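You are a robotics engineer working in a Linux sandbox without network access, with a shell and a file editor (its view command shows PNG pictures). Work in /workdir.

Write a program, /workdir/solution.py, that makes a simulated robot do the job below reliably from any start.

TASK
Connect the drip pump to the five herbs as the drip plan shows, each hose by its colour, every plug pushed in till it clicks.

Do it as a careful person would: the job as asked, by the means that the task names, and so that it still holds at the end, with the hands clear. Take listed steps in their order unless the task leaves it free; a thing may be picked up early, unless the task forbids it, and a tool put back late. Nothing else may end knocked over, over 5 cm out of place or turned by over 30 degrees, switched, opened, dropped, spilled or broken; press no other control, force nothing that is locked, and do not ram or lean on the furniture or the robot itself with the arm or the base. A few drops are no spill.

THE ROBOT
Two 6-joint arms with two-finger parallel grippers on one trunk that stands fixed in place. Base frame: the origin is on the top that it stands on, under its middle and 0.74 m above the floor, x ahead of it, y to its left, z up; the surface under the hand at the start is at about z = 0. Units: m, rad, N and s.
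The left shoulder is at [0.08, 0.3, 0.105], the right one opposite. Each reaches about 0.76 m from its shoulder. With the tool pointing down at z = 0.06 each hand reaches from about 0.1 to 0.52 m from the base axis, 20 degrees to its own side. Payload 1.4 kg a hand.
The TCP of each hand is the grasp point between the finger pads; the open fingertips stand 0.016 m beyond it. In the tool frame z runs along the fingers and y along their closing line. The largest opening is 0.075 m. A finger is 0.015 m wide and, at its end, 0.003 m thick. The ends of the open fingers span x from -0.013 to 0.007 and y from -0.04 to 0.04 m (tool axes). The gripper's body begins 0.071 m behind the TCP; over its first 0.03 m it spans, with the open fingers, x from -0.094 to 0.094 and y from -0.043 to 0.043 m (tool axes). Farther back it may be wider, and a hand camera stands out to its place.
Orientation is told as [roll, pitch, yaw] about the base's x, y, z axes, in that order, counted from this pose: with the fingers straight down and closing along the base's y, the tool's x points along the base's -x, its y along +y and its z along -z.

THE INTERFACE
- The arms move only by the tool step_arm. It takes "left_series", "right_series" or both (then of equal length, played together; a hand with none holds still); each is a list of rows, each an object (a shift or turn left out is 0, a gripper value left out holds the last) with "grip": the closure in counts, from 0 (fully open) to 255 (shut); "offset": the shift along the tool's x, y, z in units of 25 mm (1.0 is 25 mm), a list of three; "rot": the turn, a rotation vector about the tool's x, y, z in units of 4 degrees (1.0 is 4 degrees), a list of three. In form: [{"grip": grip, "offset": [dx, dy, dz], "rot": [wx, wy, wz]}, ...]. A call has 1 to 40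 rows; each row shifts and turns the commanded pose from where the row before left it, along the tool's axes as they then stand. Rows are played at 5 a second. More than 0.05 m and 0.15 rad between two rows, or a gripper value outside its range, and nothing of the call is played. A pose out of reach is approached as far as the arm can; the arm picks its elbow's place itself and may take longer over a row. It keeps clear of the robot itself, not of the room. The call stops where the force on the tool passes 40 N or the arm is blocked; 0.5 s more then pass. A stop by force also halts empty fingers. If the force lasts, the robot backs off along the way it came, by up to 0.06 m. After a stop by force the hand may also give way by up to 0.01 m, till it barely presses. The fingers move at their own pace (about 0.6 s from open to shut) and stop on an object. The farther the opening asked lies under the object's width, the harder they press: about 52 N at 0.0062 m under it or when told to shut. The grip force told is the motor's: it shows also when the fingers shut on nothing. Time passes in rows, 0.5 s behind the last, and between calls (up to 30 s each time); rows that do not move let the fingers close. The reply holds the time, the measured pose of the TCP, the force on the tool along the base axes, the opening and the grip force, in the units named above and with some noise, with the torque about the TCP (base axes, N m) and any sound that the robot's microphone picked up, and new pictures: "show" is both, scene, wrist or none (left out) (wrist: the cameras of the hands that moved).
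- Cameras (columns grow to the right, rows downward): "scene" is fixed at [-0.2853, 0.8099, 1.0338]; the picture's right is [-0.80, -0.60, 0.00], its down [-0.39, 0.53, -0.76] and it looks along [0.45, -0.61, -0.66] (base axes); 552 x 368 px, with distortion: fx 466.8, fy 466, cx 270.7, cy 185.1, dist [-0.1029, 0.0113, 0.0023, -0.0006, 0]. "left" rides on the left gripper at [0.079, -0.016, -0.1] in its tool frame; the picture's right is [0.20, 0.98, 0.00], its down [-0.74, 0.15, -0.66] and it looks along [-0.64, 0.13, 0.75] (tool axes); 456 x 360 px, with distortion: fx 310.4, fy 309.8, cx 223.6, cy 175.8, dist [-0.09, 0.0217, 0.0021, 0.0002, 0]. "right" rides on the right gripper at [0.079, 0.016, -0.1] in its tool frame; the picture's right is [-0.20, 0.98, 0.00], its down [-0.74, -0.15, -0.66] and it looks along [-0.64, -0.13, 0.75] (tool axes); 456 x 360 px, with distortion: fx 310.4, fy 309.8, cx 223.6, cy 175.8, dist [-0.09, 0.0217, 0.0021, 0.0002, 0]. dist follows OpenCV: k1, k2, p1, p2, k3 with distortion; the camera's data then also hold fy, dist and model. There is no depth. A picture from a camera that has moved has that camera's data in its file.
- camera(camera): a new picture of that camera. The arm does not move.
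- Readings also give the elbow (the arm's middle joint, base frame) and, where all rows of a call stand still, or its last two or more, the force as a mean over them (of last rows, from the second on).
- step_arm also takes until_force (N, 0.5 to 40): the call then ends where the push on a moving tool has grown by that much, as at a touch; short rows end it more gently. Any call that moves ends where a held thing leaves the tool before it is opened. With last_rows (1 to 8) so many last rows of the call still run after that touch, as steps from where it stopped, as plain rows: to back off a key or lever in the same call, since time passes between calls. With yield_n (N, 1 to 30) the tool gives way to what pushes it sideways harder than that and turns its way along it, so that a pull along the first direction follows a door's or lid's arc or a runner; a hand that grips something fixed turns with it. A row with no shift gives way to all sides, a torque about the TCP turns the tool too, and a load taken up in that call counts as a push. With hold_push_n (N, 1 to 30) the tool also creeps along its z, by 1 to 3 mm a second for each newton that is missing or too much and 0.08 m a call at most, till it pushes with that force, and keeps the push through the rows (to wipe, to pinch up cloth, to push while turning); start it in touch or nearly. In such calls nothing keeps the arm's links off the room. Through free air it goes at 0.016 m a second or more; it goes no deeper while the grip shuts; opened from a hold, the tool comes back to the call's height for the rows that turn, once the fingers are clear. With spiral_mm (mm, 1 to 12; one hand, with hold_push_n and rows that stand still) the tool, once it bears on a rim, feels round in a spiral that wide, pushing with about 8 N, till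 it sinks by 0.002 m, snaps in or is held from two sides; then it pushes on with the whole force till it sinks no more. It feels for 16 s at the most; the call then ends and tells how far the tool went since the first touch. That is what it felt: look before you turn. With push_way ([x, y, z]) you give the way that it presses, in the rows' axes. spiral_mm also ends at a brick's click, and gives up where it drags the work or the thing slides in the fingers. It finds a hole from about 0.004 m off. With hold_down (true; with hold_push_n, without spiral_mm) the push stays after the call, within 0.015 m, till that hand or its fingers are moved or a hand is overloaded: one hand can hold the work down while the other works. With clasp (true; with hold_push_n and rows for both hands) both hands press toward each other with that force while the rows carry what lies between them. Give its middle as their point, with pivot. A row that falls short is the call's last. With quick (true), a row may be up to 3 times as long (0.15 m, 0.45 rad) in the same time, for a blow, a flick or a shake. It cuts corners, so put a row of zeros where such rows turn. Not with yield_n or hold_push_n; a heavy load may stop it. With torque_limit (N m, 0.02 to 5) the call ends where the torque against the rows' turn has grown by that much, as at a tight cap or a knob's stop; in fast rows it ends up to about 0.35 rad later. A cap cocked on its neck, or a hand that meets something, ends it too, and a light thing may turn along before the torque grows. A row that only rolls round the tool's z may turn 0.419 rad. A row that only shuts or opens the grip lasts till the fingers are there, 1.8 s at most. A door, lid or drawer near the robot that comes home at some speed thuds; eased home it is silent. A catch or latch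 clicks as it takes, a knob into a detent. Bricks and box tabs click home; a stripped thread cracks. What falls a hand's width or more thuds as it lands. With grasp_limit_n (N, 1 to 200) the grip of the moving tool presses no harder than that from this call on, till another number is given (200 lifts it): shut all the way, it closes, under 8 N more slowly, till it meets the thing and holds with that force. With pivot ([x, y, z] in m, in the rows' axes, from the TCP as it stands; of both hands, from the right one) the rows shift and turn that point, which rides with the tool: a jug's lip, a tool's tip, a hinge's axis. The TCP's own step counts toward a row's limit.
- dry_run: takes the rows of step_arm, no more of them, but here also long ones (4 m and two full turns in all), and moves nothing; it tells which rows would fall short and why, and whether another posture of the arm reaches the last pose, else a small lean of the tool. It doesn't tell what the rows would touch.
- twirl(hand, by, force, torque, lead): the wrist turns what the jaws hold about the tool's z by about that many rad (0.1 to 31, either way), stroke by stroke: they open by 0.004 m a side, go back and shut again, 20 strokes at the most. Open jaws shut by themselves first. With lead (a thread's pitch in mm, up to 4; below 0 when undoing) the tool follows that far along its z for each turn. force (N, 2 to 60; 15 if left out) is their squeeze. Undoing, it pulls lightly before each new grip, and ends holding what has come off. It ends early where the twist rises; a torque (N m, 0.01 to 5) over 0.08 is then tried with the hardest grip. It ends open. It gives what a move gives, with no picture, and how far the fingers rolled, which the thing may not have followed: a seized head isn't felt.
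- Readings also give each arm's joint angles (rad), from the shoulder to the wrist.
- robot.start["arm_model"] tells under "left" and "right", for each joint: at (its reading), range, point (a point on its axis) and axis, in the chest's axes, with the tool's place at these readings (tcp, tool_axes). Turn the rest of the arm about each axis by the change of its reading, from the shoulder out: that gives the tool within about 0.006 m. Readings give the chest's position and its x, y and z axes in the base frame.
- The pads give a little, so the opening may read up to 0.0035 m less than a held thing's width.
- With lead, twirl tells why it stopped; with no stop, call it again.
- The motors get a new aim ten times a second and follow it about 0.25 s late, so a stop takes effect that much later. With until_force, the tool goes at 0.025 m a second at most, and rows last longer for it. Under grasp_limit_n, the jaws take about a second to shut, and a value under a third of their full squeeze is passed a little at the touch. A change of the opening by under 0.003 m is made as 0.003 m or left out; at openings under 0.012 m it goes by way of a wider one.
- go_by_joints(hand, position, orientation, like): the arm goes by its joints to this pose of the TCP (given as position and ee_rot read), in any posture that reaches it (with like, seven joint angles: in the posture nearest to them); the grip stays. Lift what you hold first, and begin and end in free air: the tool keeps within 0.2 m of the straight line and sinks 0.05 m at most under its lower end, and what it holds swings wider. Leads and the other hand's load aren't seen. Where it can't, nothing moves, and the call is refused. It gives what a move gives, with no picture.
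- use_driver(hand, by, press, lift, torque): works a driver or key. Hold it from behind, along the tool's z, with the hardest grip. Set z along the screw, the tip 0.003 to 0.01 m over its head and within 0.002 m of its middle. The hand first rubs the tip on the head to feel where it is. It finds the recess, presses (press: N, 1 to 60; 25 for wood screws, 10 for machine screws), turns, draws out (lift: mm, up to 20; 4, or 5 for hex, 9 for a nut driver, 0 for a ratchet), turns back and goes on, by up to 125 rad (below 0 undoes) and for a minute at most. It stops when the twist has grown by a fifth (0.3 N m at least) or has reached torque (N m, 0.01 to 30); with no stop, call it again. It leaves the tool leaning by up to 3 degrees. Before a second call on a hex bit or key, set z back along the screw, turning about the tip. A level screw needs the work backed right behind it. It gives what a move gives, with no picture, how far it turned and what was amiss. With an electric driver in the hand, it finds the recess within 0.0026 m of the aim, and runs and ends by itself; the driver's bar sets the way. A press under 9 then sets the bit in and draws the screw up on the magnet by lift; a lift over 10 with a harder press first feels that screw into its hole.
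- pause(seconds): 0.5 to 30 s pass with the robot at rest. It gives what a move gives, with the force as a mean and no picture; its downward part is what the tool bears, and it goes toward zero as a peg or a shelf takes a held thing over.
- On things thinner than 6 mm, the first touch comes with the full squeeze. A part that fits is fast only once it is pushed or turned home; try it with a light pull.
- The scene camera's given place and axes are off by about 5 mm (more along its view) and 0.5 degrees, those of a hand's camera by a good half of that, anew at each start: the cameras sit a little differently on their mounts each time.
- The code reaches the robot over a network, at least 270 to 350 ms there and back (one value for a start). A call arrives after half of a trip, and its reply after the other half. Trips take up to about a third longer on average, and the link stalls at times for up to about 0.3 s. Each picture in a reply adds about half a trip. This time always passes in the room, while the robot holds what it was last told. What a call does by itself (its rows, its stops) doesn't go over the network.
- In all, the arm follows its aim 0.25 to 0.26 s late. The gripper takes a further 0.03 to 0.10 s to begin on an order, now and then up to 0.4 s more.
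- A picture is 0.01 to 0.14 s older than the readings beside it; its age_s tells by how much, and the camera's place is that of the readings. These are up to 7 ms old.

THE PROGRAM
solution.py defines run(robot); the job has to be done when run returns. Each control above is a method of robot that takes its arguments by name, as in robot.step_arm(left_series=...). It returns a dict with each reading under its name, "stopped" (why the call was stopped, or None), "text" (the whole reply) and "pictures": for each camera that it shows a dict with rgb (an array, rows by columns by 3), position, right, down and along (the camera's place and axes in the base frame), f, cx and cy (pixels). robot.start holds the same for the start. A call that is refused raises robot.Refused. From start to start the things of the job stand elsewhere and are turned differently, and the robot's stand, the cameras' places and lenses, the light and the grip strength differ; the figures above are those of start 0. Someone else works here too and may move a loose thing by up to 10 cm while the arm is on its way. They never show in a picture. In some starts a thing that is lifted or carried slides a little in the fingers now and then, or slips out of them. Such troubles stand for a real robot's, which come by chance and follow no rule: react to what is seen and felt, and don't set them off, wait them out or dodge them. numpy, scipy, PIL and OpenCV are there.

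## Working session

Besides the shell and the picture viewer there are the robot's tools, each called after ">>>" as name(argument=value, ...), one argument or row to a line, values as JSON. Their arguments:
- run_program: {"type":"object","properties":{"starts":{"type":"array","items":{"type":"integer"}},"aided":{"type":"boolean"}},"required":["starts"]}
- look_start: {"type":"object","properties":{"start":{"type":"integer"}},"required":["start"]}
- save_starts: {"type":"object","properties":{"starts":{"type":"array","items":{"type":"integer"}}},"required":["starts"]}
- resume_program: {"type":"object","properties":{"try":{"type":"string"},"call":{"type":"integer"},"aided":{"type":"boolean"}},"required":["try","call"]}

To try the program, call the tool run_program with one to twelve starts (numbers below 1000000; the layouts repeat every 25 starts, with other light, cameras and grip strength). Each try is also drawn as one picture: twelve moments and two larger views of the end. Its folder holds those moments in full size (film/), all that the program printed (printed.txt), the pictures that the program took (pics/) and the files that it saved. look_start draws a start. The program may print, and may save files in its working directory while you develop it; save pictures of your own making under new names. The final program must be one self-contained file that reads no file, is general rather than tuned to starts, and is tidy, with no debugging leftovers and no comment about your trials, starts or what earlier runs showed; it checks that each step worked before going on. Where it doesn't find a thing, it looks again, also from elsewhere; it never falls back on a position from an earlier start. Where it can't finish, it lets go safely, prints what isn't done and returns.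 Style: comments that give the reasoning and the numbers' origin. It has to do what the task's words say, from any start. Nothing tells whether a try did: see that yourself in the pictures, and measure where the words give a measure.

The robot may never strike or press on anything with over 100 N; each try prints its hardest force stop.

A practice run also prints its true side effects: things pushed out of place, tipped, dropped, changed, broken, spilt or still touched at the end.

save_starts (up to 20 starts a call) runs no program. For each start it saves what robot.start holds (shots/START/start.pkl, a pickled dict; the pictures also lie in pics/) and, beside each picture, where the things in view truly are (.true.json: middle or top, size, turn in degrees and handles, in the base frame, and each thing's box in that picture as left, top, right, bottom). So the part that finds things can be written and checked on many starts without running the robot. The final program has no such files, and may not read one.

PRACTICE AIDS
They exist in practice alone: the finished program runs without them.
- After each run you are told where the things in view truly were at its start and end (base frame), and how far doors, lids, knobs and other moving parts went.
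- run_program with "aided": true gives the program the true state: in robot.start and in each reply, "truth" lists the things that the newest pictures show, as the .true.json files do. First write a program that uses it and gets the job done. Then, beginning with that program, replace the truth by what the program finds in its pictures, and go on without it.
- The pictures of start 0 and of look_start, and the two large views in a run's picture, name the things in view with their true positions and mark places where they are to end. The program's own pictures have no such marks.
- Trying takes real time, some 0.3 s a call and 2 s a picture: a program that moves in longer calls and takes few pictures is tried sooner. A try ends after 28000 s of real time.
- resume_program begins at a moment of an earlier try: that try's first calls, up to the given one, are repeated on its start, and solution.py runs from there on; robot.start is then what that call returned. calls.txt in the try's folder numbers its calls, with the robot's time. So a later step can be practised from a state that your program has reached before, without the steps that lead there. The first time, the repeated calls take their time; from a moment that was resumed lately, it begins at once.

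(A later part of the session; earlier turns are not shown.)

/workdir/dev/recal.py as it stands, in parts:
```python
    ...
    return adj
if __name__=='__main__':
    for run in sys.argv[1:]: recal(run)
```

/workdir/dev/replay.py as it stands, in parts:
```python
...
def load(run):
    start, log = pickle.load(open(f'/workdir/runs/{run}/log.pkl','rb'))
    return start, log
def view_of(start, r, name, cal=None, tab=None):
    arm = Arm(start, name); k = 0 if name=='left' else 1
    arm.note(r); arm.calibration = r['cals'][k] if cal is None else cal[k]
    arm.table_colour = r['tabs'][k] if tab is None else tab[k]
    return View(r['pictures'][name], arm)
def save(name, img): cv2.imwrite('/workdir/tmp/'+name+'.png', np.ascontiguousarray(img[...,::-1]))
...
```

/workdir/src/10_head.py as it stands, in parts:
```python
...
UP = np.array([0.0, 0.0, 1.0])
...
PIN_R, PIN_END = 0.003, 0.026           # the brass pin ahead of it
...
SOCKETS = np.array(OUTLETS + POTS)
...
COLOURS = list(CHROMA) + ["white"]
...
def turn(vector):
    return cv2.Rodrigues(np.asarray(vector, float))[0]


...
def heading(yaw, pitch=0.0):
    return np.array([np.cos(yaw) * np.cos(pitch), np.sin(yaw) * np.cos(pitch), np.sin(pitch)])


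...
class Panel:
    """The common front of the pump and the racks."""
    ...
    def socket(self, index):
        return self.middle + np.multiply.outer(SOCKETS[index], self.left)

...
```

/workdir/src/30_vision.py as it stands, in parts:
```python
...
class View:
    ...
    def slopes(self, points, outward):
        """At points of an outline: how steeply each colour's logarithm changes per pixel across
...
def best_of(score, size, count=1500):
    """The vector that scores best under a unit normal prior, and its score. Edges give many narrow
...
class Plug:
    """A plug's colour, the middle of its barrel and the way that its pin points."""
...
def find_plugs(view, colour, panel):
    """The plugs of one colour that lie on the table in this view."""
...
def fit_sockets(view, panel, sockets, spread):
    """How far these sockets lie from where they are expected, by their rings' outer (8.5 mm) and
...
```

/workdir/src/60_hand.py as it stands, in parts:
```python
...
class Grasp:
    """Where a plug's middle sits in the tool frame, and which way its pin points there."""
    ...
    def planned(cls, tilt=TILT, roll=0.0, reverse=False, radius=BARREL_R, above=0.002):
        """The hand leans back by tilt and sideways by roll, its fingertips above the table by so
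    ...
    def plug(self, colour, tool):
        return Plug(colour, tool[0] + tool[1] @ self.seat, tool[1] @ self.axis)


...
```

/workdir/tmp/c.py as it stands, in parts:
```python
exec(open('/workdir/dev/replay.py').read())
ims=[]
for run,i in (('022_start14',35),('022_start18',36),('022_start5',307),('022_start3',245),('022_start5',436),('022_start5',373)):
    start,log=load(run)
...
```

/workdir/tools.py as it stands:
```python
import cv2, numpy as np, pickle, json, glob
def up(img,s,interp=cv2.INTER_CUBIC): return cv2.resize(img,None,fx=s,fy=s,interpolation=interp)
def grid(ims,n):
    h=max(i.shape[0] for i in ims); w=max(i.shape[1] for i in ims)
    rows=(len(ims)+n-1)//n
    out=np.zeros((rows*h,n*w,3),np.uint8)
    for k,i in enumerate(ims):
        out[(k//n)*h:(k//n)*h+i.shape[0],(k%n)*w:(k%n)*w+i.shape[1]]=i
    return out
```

View /workdir/tmp/p.png

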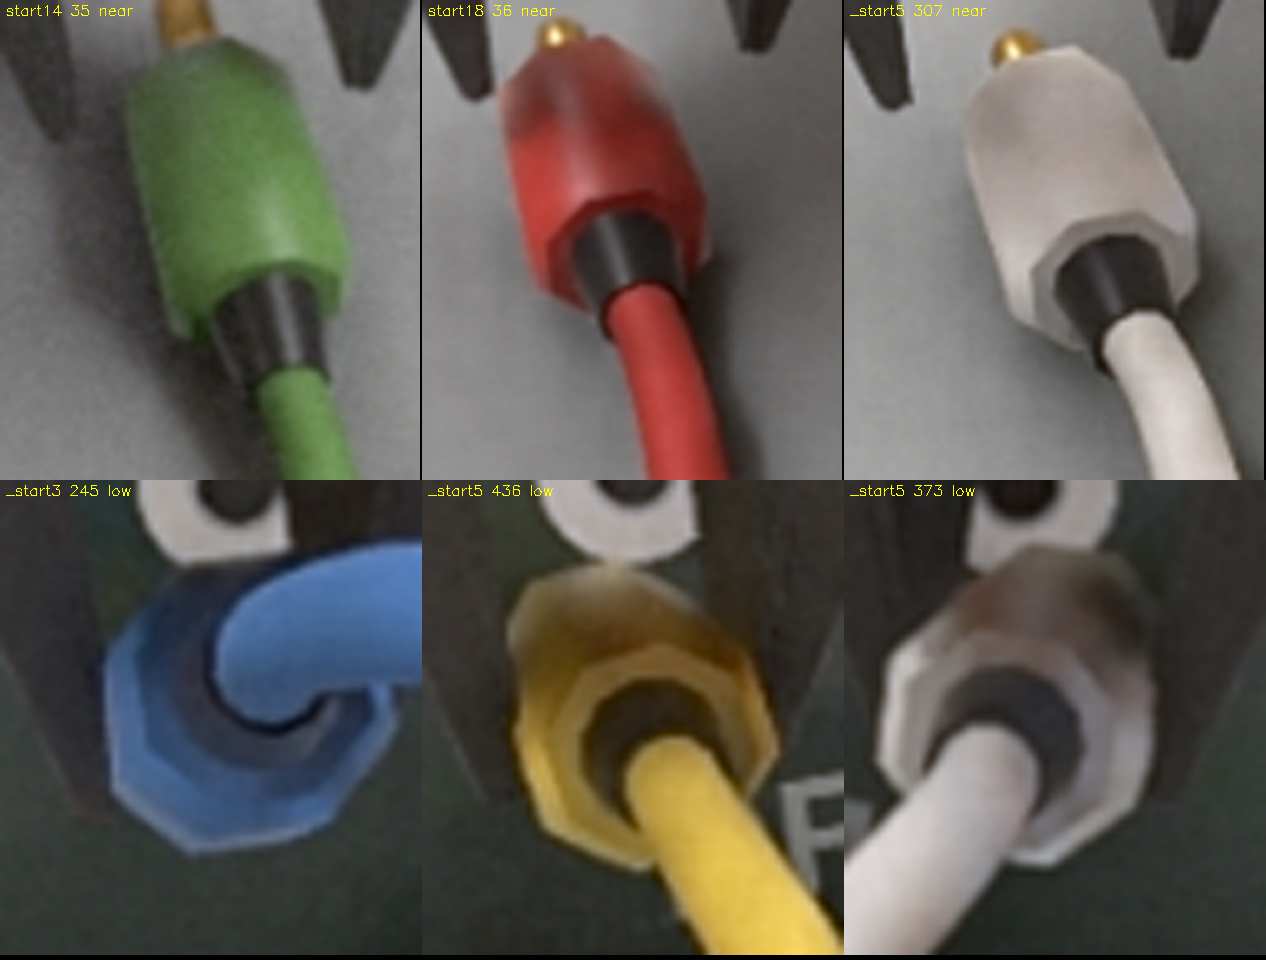

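```bash
cd /workdir && cat > dev/shape.py <<'E'
exec(open('/workdir/dev/replay.py').read())
# shape: front along, rear rim along, inner R, collar base r, collar end along, collar end r
S0=np.array([0.012,-0.0123,0.0064,0.0046,-0.021,0.0031]); SS=np.array([0.0012,0.0006,0.0003,0.0003,0.0008,0.0002])
ARCS=[(-80,80,17),(85,165,9),(195,275,9),(-110,110,17),(-115,115,19),(-95,95,11)]
ang=np.radians(np.r_[np.concatenate([np.linspace(*a) for a in ARCS]),[90]*4,[-90]*4])
grp=np.r_[np.repeat([0,1,1,2,3,4],[a[2] for a in ARCS]),[5]*8]
def fit2(views,guess,spread,shape=None,count=1500):
    frame=turn(guess.yaw*UP)@turn([0,-guess.pitch,0])
    def score(s):
        ch=s[:,:5]*spread; places=guess.place+ch[:,:3]@frame.T; axes=heading(ch[:,3],ch[:,4]).T@frame.T
        S=S0+s[:,6:]*SS if shape is None else np.tile(shape,(len(s),1))
        n=len(s); one=np.ones(n)
        along=np.c_[S[:,0],S[:,1],-0.014*one,-0.014*one,S[:,4],0*one][:,grp]; along[:,grp==5]=np.tile(np.linspace(-0.008,0.008,4),2)
        radius=np.c_[0.008*one,0.008*one,S[:,2],S[:,3],S[:,5],0.008*one][:,grp]
        total=0
        for v in views:
            sw=np.cross(axes,v.place-places); sw/=np.linalg.norm(sw,axis=1,keepdims=True)
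            out=np.cross(sw,axes)[:,None]*np.cos(ang)[:,None]+sw[:,None]*np.sin(ang)[:,None]
            phase=np.arctan2(sw[0]@frame[:,2],sw[0]@frame[:,1])
            a=(ang+phase+0.3*s[:,5:6])%(np.pi/4)-np.pi/8
            r=radius*np.where(grp<3,np.cos(np.pi/8)/np.cos(a),np.where(grp==5,np.cos(np.pi/8-np.abs(a)),1))
            pts=places[:,None]+axes[:,None]*along[...,None]+out*r[...,None]
            across,lw=(np.linalg.norm(x,axis=2) for x in v.slopes(pts,out[0]))
            e=np.maximum(across-lw,0); total=total+(e/(e+0.08)).mean(axis=1)
        return total/len(views)
    b,q=best_of(score,12 if shape is None else 6,count)
    ch=b[:5]*spread; p=Plug(guess.colour,guess.place+frame@ch[:3],frame@heading(ch[3],ch[4])); p.quality=q; p.b=b
    return p
if __name__=='__main__':
  R=[]
  for run in ('022_start14','022_start18','022_start5','022_start11','022_start3'):
    start,log=load(run)
    for i,r in enumerate(log):
        if r['tag']=='near' and r['pictures']:
            name=list(r['pictures'])[0]; v=view_of(start,r,name)
            tilt=np.degrees(np.arccos(-v.tool[1][2,2]))
            if tilt>33: continue
            j=i-1
            while log[j]['tag']!='hover' or not log[j]['pictures']: j-=1
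            h=view_of(start,log[j],name)
            ps=[p for c in COLOURS for p in find_plugs(h,c,Panel(*r['panel']))]
            p=min(ps,key=lambda p:np.linalg.norm(p.place-v.tool[0]))
            p=fit2([h,v],p,np.array([0.003,0.002,0.0015,0.1,0.06]),S0)
            f=fit2([h,v],p,np.array([0.001,0.0005,0.0007,0.02,0.02]),None,3000)
            R.append(S0+f.b[6:]*SS); print(run,i,p.colour,'tilt %.0f q %.2f %.2f pitch %.1f'%(tilt,p.quality,f.quality,np.degrees(f.pitch)),np.round(R[-1]*1000,1))
  print(np.round(np.median(R,axis=0)*1000,2))
E
python dev/shape.py
```

```text
022_start14 35 green tilt 10 q 0.39 0.41 pitch 0.2 [ 11.9 -12.    6.3   4.7 -21.8   3.2]
022_start18 36 red tilt 25 q 0.50 0.52 pitch 0.3 [ 11.4 -12.2   6.2   4.7 -21.6   3.1]
022_start5 35 red tilt 27 q 0.51 0.54 pitch -1.8 [ 11.4 -12.    6.6   4.5 -22.3   3.1]
022_start5 139 green tilt 25 q 0.46 0.49 pitch -1.5 [ 11.3 -12.1   6.    4.8 -21.6   3. ]
022_start5 307 white tilt 25 q 0.53 0.59 pitch 1.9 [ 11.6 -12.5   5.7   4.8 -21.6   3. ]
022_start11 35 red tilt 28 q 0.52 0.55 pitch -1.8 [ 11.5 -12.2   6.3   4.7 -21.8   3.1]
022_start11 86 green tilt 25 q 0.45 0.46 pitch 1.6 [ 11.6 -12.3   6.4   4.6 -21.7   3.1]
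022_start11 96 green tilt 25 q 0.45 0.48 pitch 1.2 [ 11.4 -12.2   6.4   4.4 -21.8   3. ]
022_start11 228 blue tilt 25 q 0.43 0.46 pitch -1.0 [ 11.5 -12.1   6.4   4.8 -22.    3. ]
022_start3 35 red tilt 28 q 0.48 0.51 pitch -1.4 [ 11.2 -12.1   6.6   4.6 -21.8   3. ]
[ 11.47 -12.15   6.34   4.72 -21.76   3.05]
```

```bash
cd /workdir && cat > tmp/b.py <<'E'
__name__='x'
exec(open('/workdir/dev/shape.py').read())
S=np.array([11.5,-12.15,6.35,4.7,-21.8,3.05])/1000
items=pickle.load(open('tmp/lowset.pkl','rb'))
def truth_of(it,v):
    P=Panel(*it['r']['panel'])
    k=np.linalg.norm(P.socket(slice(None))-v.tool[0],axis=1).argmin()
    off,q=fit_sockets(v,P,P.socket(k)[None],np.array([0.001,0.003,0.003]))
    y0=round(P.middle[1]/0.05)*0.05
    shift=np.array([0.4305,y0+SOCKETS[k],0.05])-(P.socket(k)+off)
    ya=v.tool[1]@Grasp.planned().axis
    a=heading(np.arctan2(ya[1],ya[0]),np.radians(it['t']['tilt']-90))
    return Plug(it['colour'],it['centre']-0.0035*a-shift,a)
E_=[]
for it in items:
    v=view_of(it['start'],it['r'],it['name']); t=truth_of(it,v)
    g=Grasp.planned(); row=[]
    for spread in ([0.003, 0.0008, 0.002, 0.012, 0.05],[0.005, 0.0008, 0.002, 0.012, 0.14]):
        p=fit2([v],g.plug(it['colour'],v.tool),np.array(spread),S)
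        row+=[p.quality*10,*((p.place-t.place)*1000),np.degrees(p.pitch-t.pitch),1000*(p.place+PIN_END*p.axis-t.place-PIN_END*t.axis)[2]]
    E_.append(row); print(it['run'][-7:],it['i'],it['name'][0],it['colour'][:3],np.round(row[:6],1),np.round(row[6:],1),'tilt %.0f'%np.degrees(np.arcsin((v.tool[1].T@t.axis)[2])))
E_=np.array(E_); print(np.round(np.median(E_,0),1), np.round(np.median(np.abs(E_-np.median(E_,0)),0)*1.5,1))
E
python tmp/b.py
```

```text
_start0 81 l blu [ 3.7 -0.1  0.8 -0.2 -4.1 -2.1] [ 3.8 -0.2  0.8 -0.2 -4.2 -2.1] tilt 42
start11 50 l red [4.6 6.4 1.1 0.3 0.4 0.5] [ 4.7  4.4  1.  -0.5 -2.2 -1.5] tilt 44
start11 68 l red [ 4.2  2.3  1.9 -0.4 -3.9 -2.1] [ 4.2 -0.4  1.5 -0.1 -5.3 -2.5] tilt 40
start11 111 r gre [ 4.  -3.4  0.3  1.7 -0.   1.6] [ 4.  -3.8  0.3  1.7 -0.2  1.6] tilt 42
start11 119 r gre [ 3.9 -2.9  0.   1.8  1.   2.2] [ 3.9 -4.5  0.3  2.1  0.7  2.4] tilt 42
start11 127 r gre [ 3.9 -2.5  0.5  2.4 -0.2  2.4] [ 3.9 -2.7  0.5  1.  -6.1 -1.8] tilt 41
start11 145 r gre [ 4.2  4.6 -0.9 -1.7 -2.3 -2.7] [ 4.3  2.3  0.1 -1.8 -5.5 -4.3] tilt 41
start11 193 r gre [ 4.2 -1.3  0.4  0.4 -4.2 -1.5] [ 4.3 -3.   0.5  0.7 -4.5 -1.4] tilt 42
start11 243 l blu [ 4.3  0.8  0.6 -0.7 -5.3 -3.1] [ 4.3 -1.6  0.2 -0.2 -6.  -2.9] tilt 39
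start11 272 l blu [ 4.1  2.9  1.3 -0.3 -7.6 -3.8] [ 4.1  3.2  1.3 -0.6 -8.9 -4.6] tilt 40
start11 297 l whi [ 5.4 -2.6  0.6  1.6 -1.2  1. ] [ 5.4 -3.3  0.5  1.7 -1.3  1.1] tilt 40
start11 315 l whi [ 5.1  3.5  1.7 -1.6 -6.1 -4.4] [ 5.1  3.3  1.7 -1.6 -6.1 -4.4] tilt 40
start14 55 r gre [ 3.4 -2.  -0.2  0.5 -1.9 -0.3] [ 3.4 -2.5 -0.2  0.5 -2.1 -0.4] tilt 40
start14 62 r gre [ 4.2 -2.4 -0.   2.  -0.2  1.9] [ 4.2 -3.   0.   2.2 -0.3  2.1] tilt 41
start14 71 r gre [ 3.8 -1.4  0.2  2.2 -0.4  2. ] [ 3.9 -2.1  0.2  2.4 -0.6  2.1] tilt 41
start18 52 l red [ 3.6  3.6  1.2 -0.6 -2.  -1.6] [ 3.6 -0.2  0.4 -1.1 -4.3 -3. ] tilt 43
start18 59 l red [3.4 2.8 0.5 0.9 0.2 1. ] [ 3.7 -0.1 -0.2 -0.7 -5.4 -3.2] tilt 43
start18 67 l red [3.2 0.1 0.  1.6 0.8 2. ] [ 3.2 -0.   0.1  1.6  0.7  1.9] tilt 43
_start3 52 l red [ 2.7  9.3  0.7  2.7 11.1  7.7] [ 3.5 10.7  1.5  0.7  4.   2.6] tilt 51
_start3 70 l red [ 4.4  6.7  0.7 -1.  -3.3 -2.5] [ 4.3  7.3  0.5 -1.4 -4.2 -3.3] tilt 40
_start3 99 r gre [ 4.8 -4.3  0.1  1.7 -0.5  1.5] [ 4.9 -5.2  0.1  1.9 -0.6  1.6] tilt 42
_start3 107 r gre [ 4.9 -4.6  0.1  2.4 -1.1  1.9] [ 5.  -5.7  0.2  2.6 -1.4  1.9] tilt 41
_start3 128 r gre [ 3.9  5.7 -0.2 -0.  -0.1 -0.1] [ 3.9  4.3  0.  -0.2  1.6  0.5] tilt 40
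_start3 245 r blu [ 3.  14.3 -0.7 -3.6 16.5  3.8] [ 4.4  9.3 -1.4 -0.7  5.7  1.7] tilt 61
_start3 253 r blu [ 4.  12.  -2.7  7.3 15.4 14.2] [ 3.3 10.9 -1.7  2.6 20.  11.5] tilt 57
_start3 273 r blu [ 4.1 13.7 -1.2  6.8 12.1 12.2] [ 3.5 14.6 -1.1  7.   5.2  9.4] tilt 58
_start5 49 l red [ 4.2  4.4  1.2 -0.2 -4.5 -2.3] [ 4.2  4.8  1.2 -0.4 -4.8 -2.6] tilt 40
_start5 77 l red [3.9 5.  0.7 0.7 0.2 0.8] [ 4.   4.3  0.7  0.5 -0.9  0. ] tilt 47
_start5 103 l red [ 4.4  1.9  0.2  1.9 -0.2  1.9] [ 4.6 -0.8  0.   1.1 -4.8 -1. ] tilt 42
_start5 112 l red [ 4.6  2.   1.1  1.3 -0.1  1.3] [ 4.7  0.7  1.2  0.1 -5.5 -2.4] tilt 41
_start5 154 r gre [ 3.8 -2.7  0.   2.2 -0.8  1.8] [ 3.9 -1.9 -0.6  1.  -4.7 -1.1] tilt 41
_start5 173 r gre [ 4.   6.2 -1.2  0.5  1.2  1. ] [ 4.   6.1 -1.2  0.4  2.3  1.4] tilt 41
_start5 247 l blu [ 3.9  3.3  1.2  0.7 -1.1  0.2] [ 4.  -4.7 -0.4  2.1 -2.8  0.8] tilt 40
_start5 283 l blu [ 4.3  2.6  1.1 -0.7 -3.9 -2.5] [ 4.3  2.2  1.1 -0.6 -4.3 -2.5] tilt 41
_start5 323 l whi [ 5.1 -1.8 -0.3  1.8 -1.   1.4] [ 5.1 -2.7 -0.3  1.7 -2.   0.8] tilt 41
_start5 330 l whi [ 5.1 -2.6  0.2  1.5 -0.6  1.3] [ 4.9 -3.   0.2  0.1 -5.9 -2.6] tilt 41
_start5 355 l whi [4.8 2.2 1.5 0.4 0.7 0.7] [ 5.1 -2.7  1.1  0.9 -0.9  0.5] tilt 46
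_start5 373 l whi [ 5.3  4.9  0.7 -0.2 -1.8 -1. ] [ 5.9 -1.6 -0.1  2.1 -1.7  1.3] tilt 40
_start5 385 l whi [ 5.8 -1.1  0.   1.6 -0.4  1.4] [ 5.8 -2.2 -0.1  1.9 -0.5  1.7] tilt 41
_start5 392 l whi [ 5.7 -2.5  0.3  1.8 -0.9  1.4] [ 5.7 -5.5 -0.   2.3 -2.2  1.2] tilt 41
_start5 419 l yel [ 5.5  3.4  0.6  1.2 -0.   1.2] [ 5.9 -3.1 -0.3  2.6 -0.9  2.2] tilt 40
_start5 436 r yel [ 6.  -0.4  0.6  2.4 -1.4  1.7] [ 5.9  6.  -0.1 -1.6 -7.6 -5.1] tilt 39
[ 4.2  2.1  0.4  1.1 -0.5  1.1  4.3 -0.6  0.2  0.7 -2.1  0.3] [0.6 5.2 0.6 1.6 1.6 1.4 0.6 4.1 0.5 1.8 3.7 2.8]
```

```bash
cd /workdir && ls && wc -l src/* && ls dev runs | head -100
```

```text
build.sh
dev
pics
runs
shots
solution.py
src
start0
tmp
tools.py
  100 src/10_head.py
  134 src/20_arm.py
  359 src/30_vision.py
   47 src/35_plan.py
  107 src/40_calib.py
  172 src/50_motion.py
  229 src/60_hand.py
  288 src/80_job.py
 1436 total
dev:
base0.py
cam0.py
e1.py
e2.py
e3.py
low.py
lowset.py
pics.py
plug0.py
recal.py
replay.py
shape.py
t1.py
t2.py
t3.py
t4.py
t5.py
t6.py
t7.py
t_grasp.py
t_restore.py
t_survey.py

runs:
002_start1
004_start3
005_start0
005_start11
005_start18
005_start5
006_start5
007_start0
007_start14
007_start3
008_start0
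009_start0
010_start0
011_start0
012_start0
013_start0
014_start0
015_start0
016_start0
017_start0
018_start0
019_start0
019_start1
019_start11
019_start14
019_start3
019_start5
020_start0
021_start0
022_start0
022_start11
022_start14
022_start18
022_start3
022_start5
```

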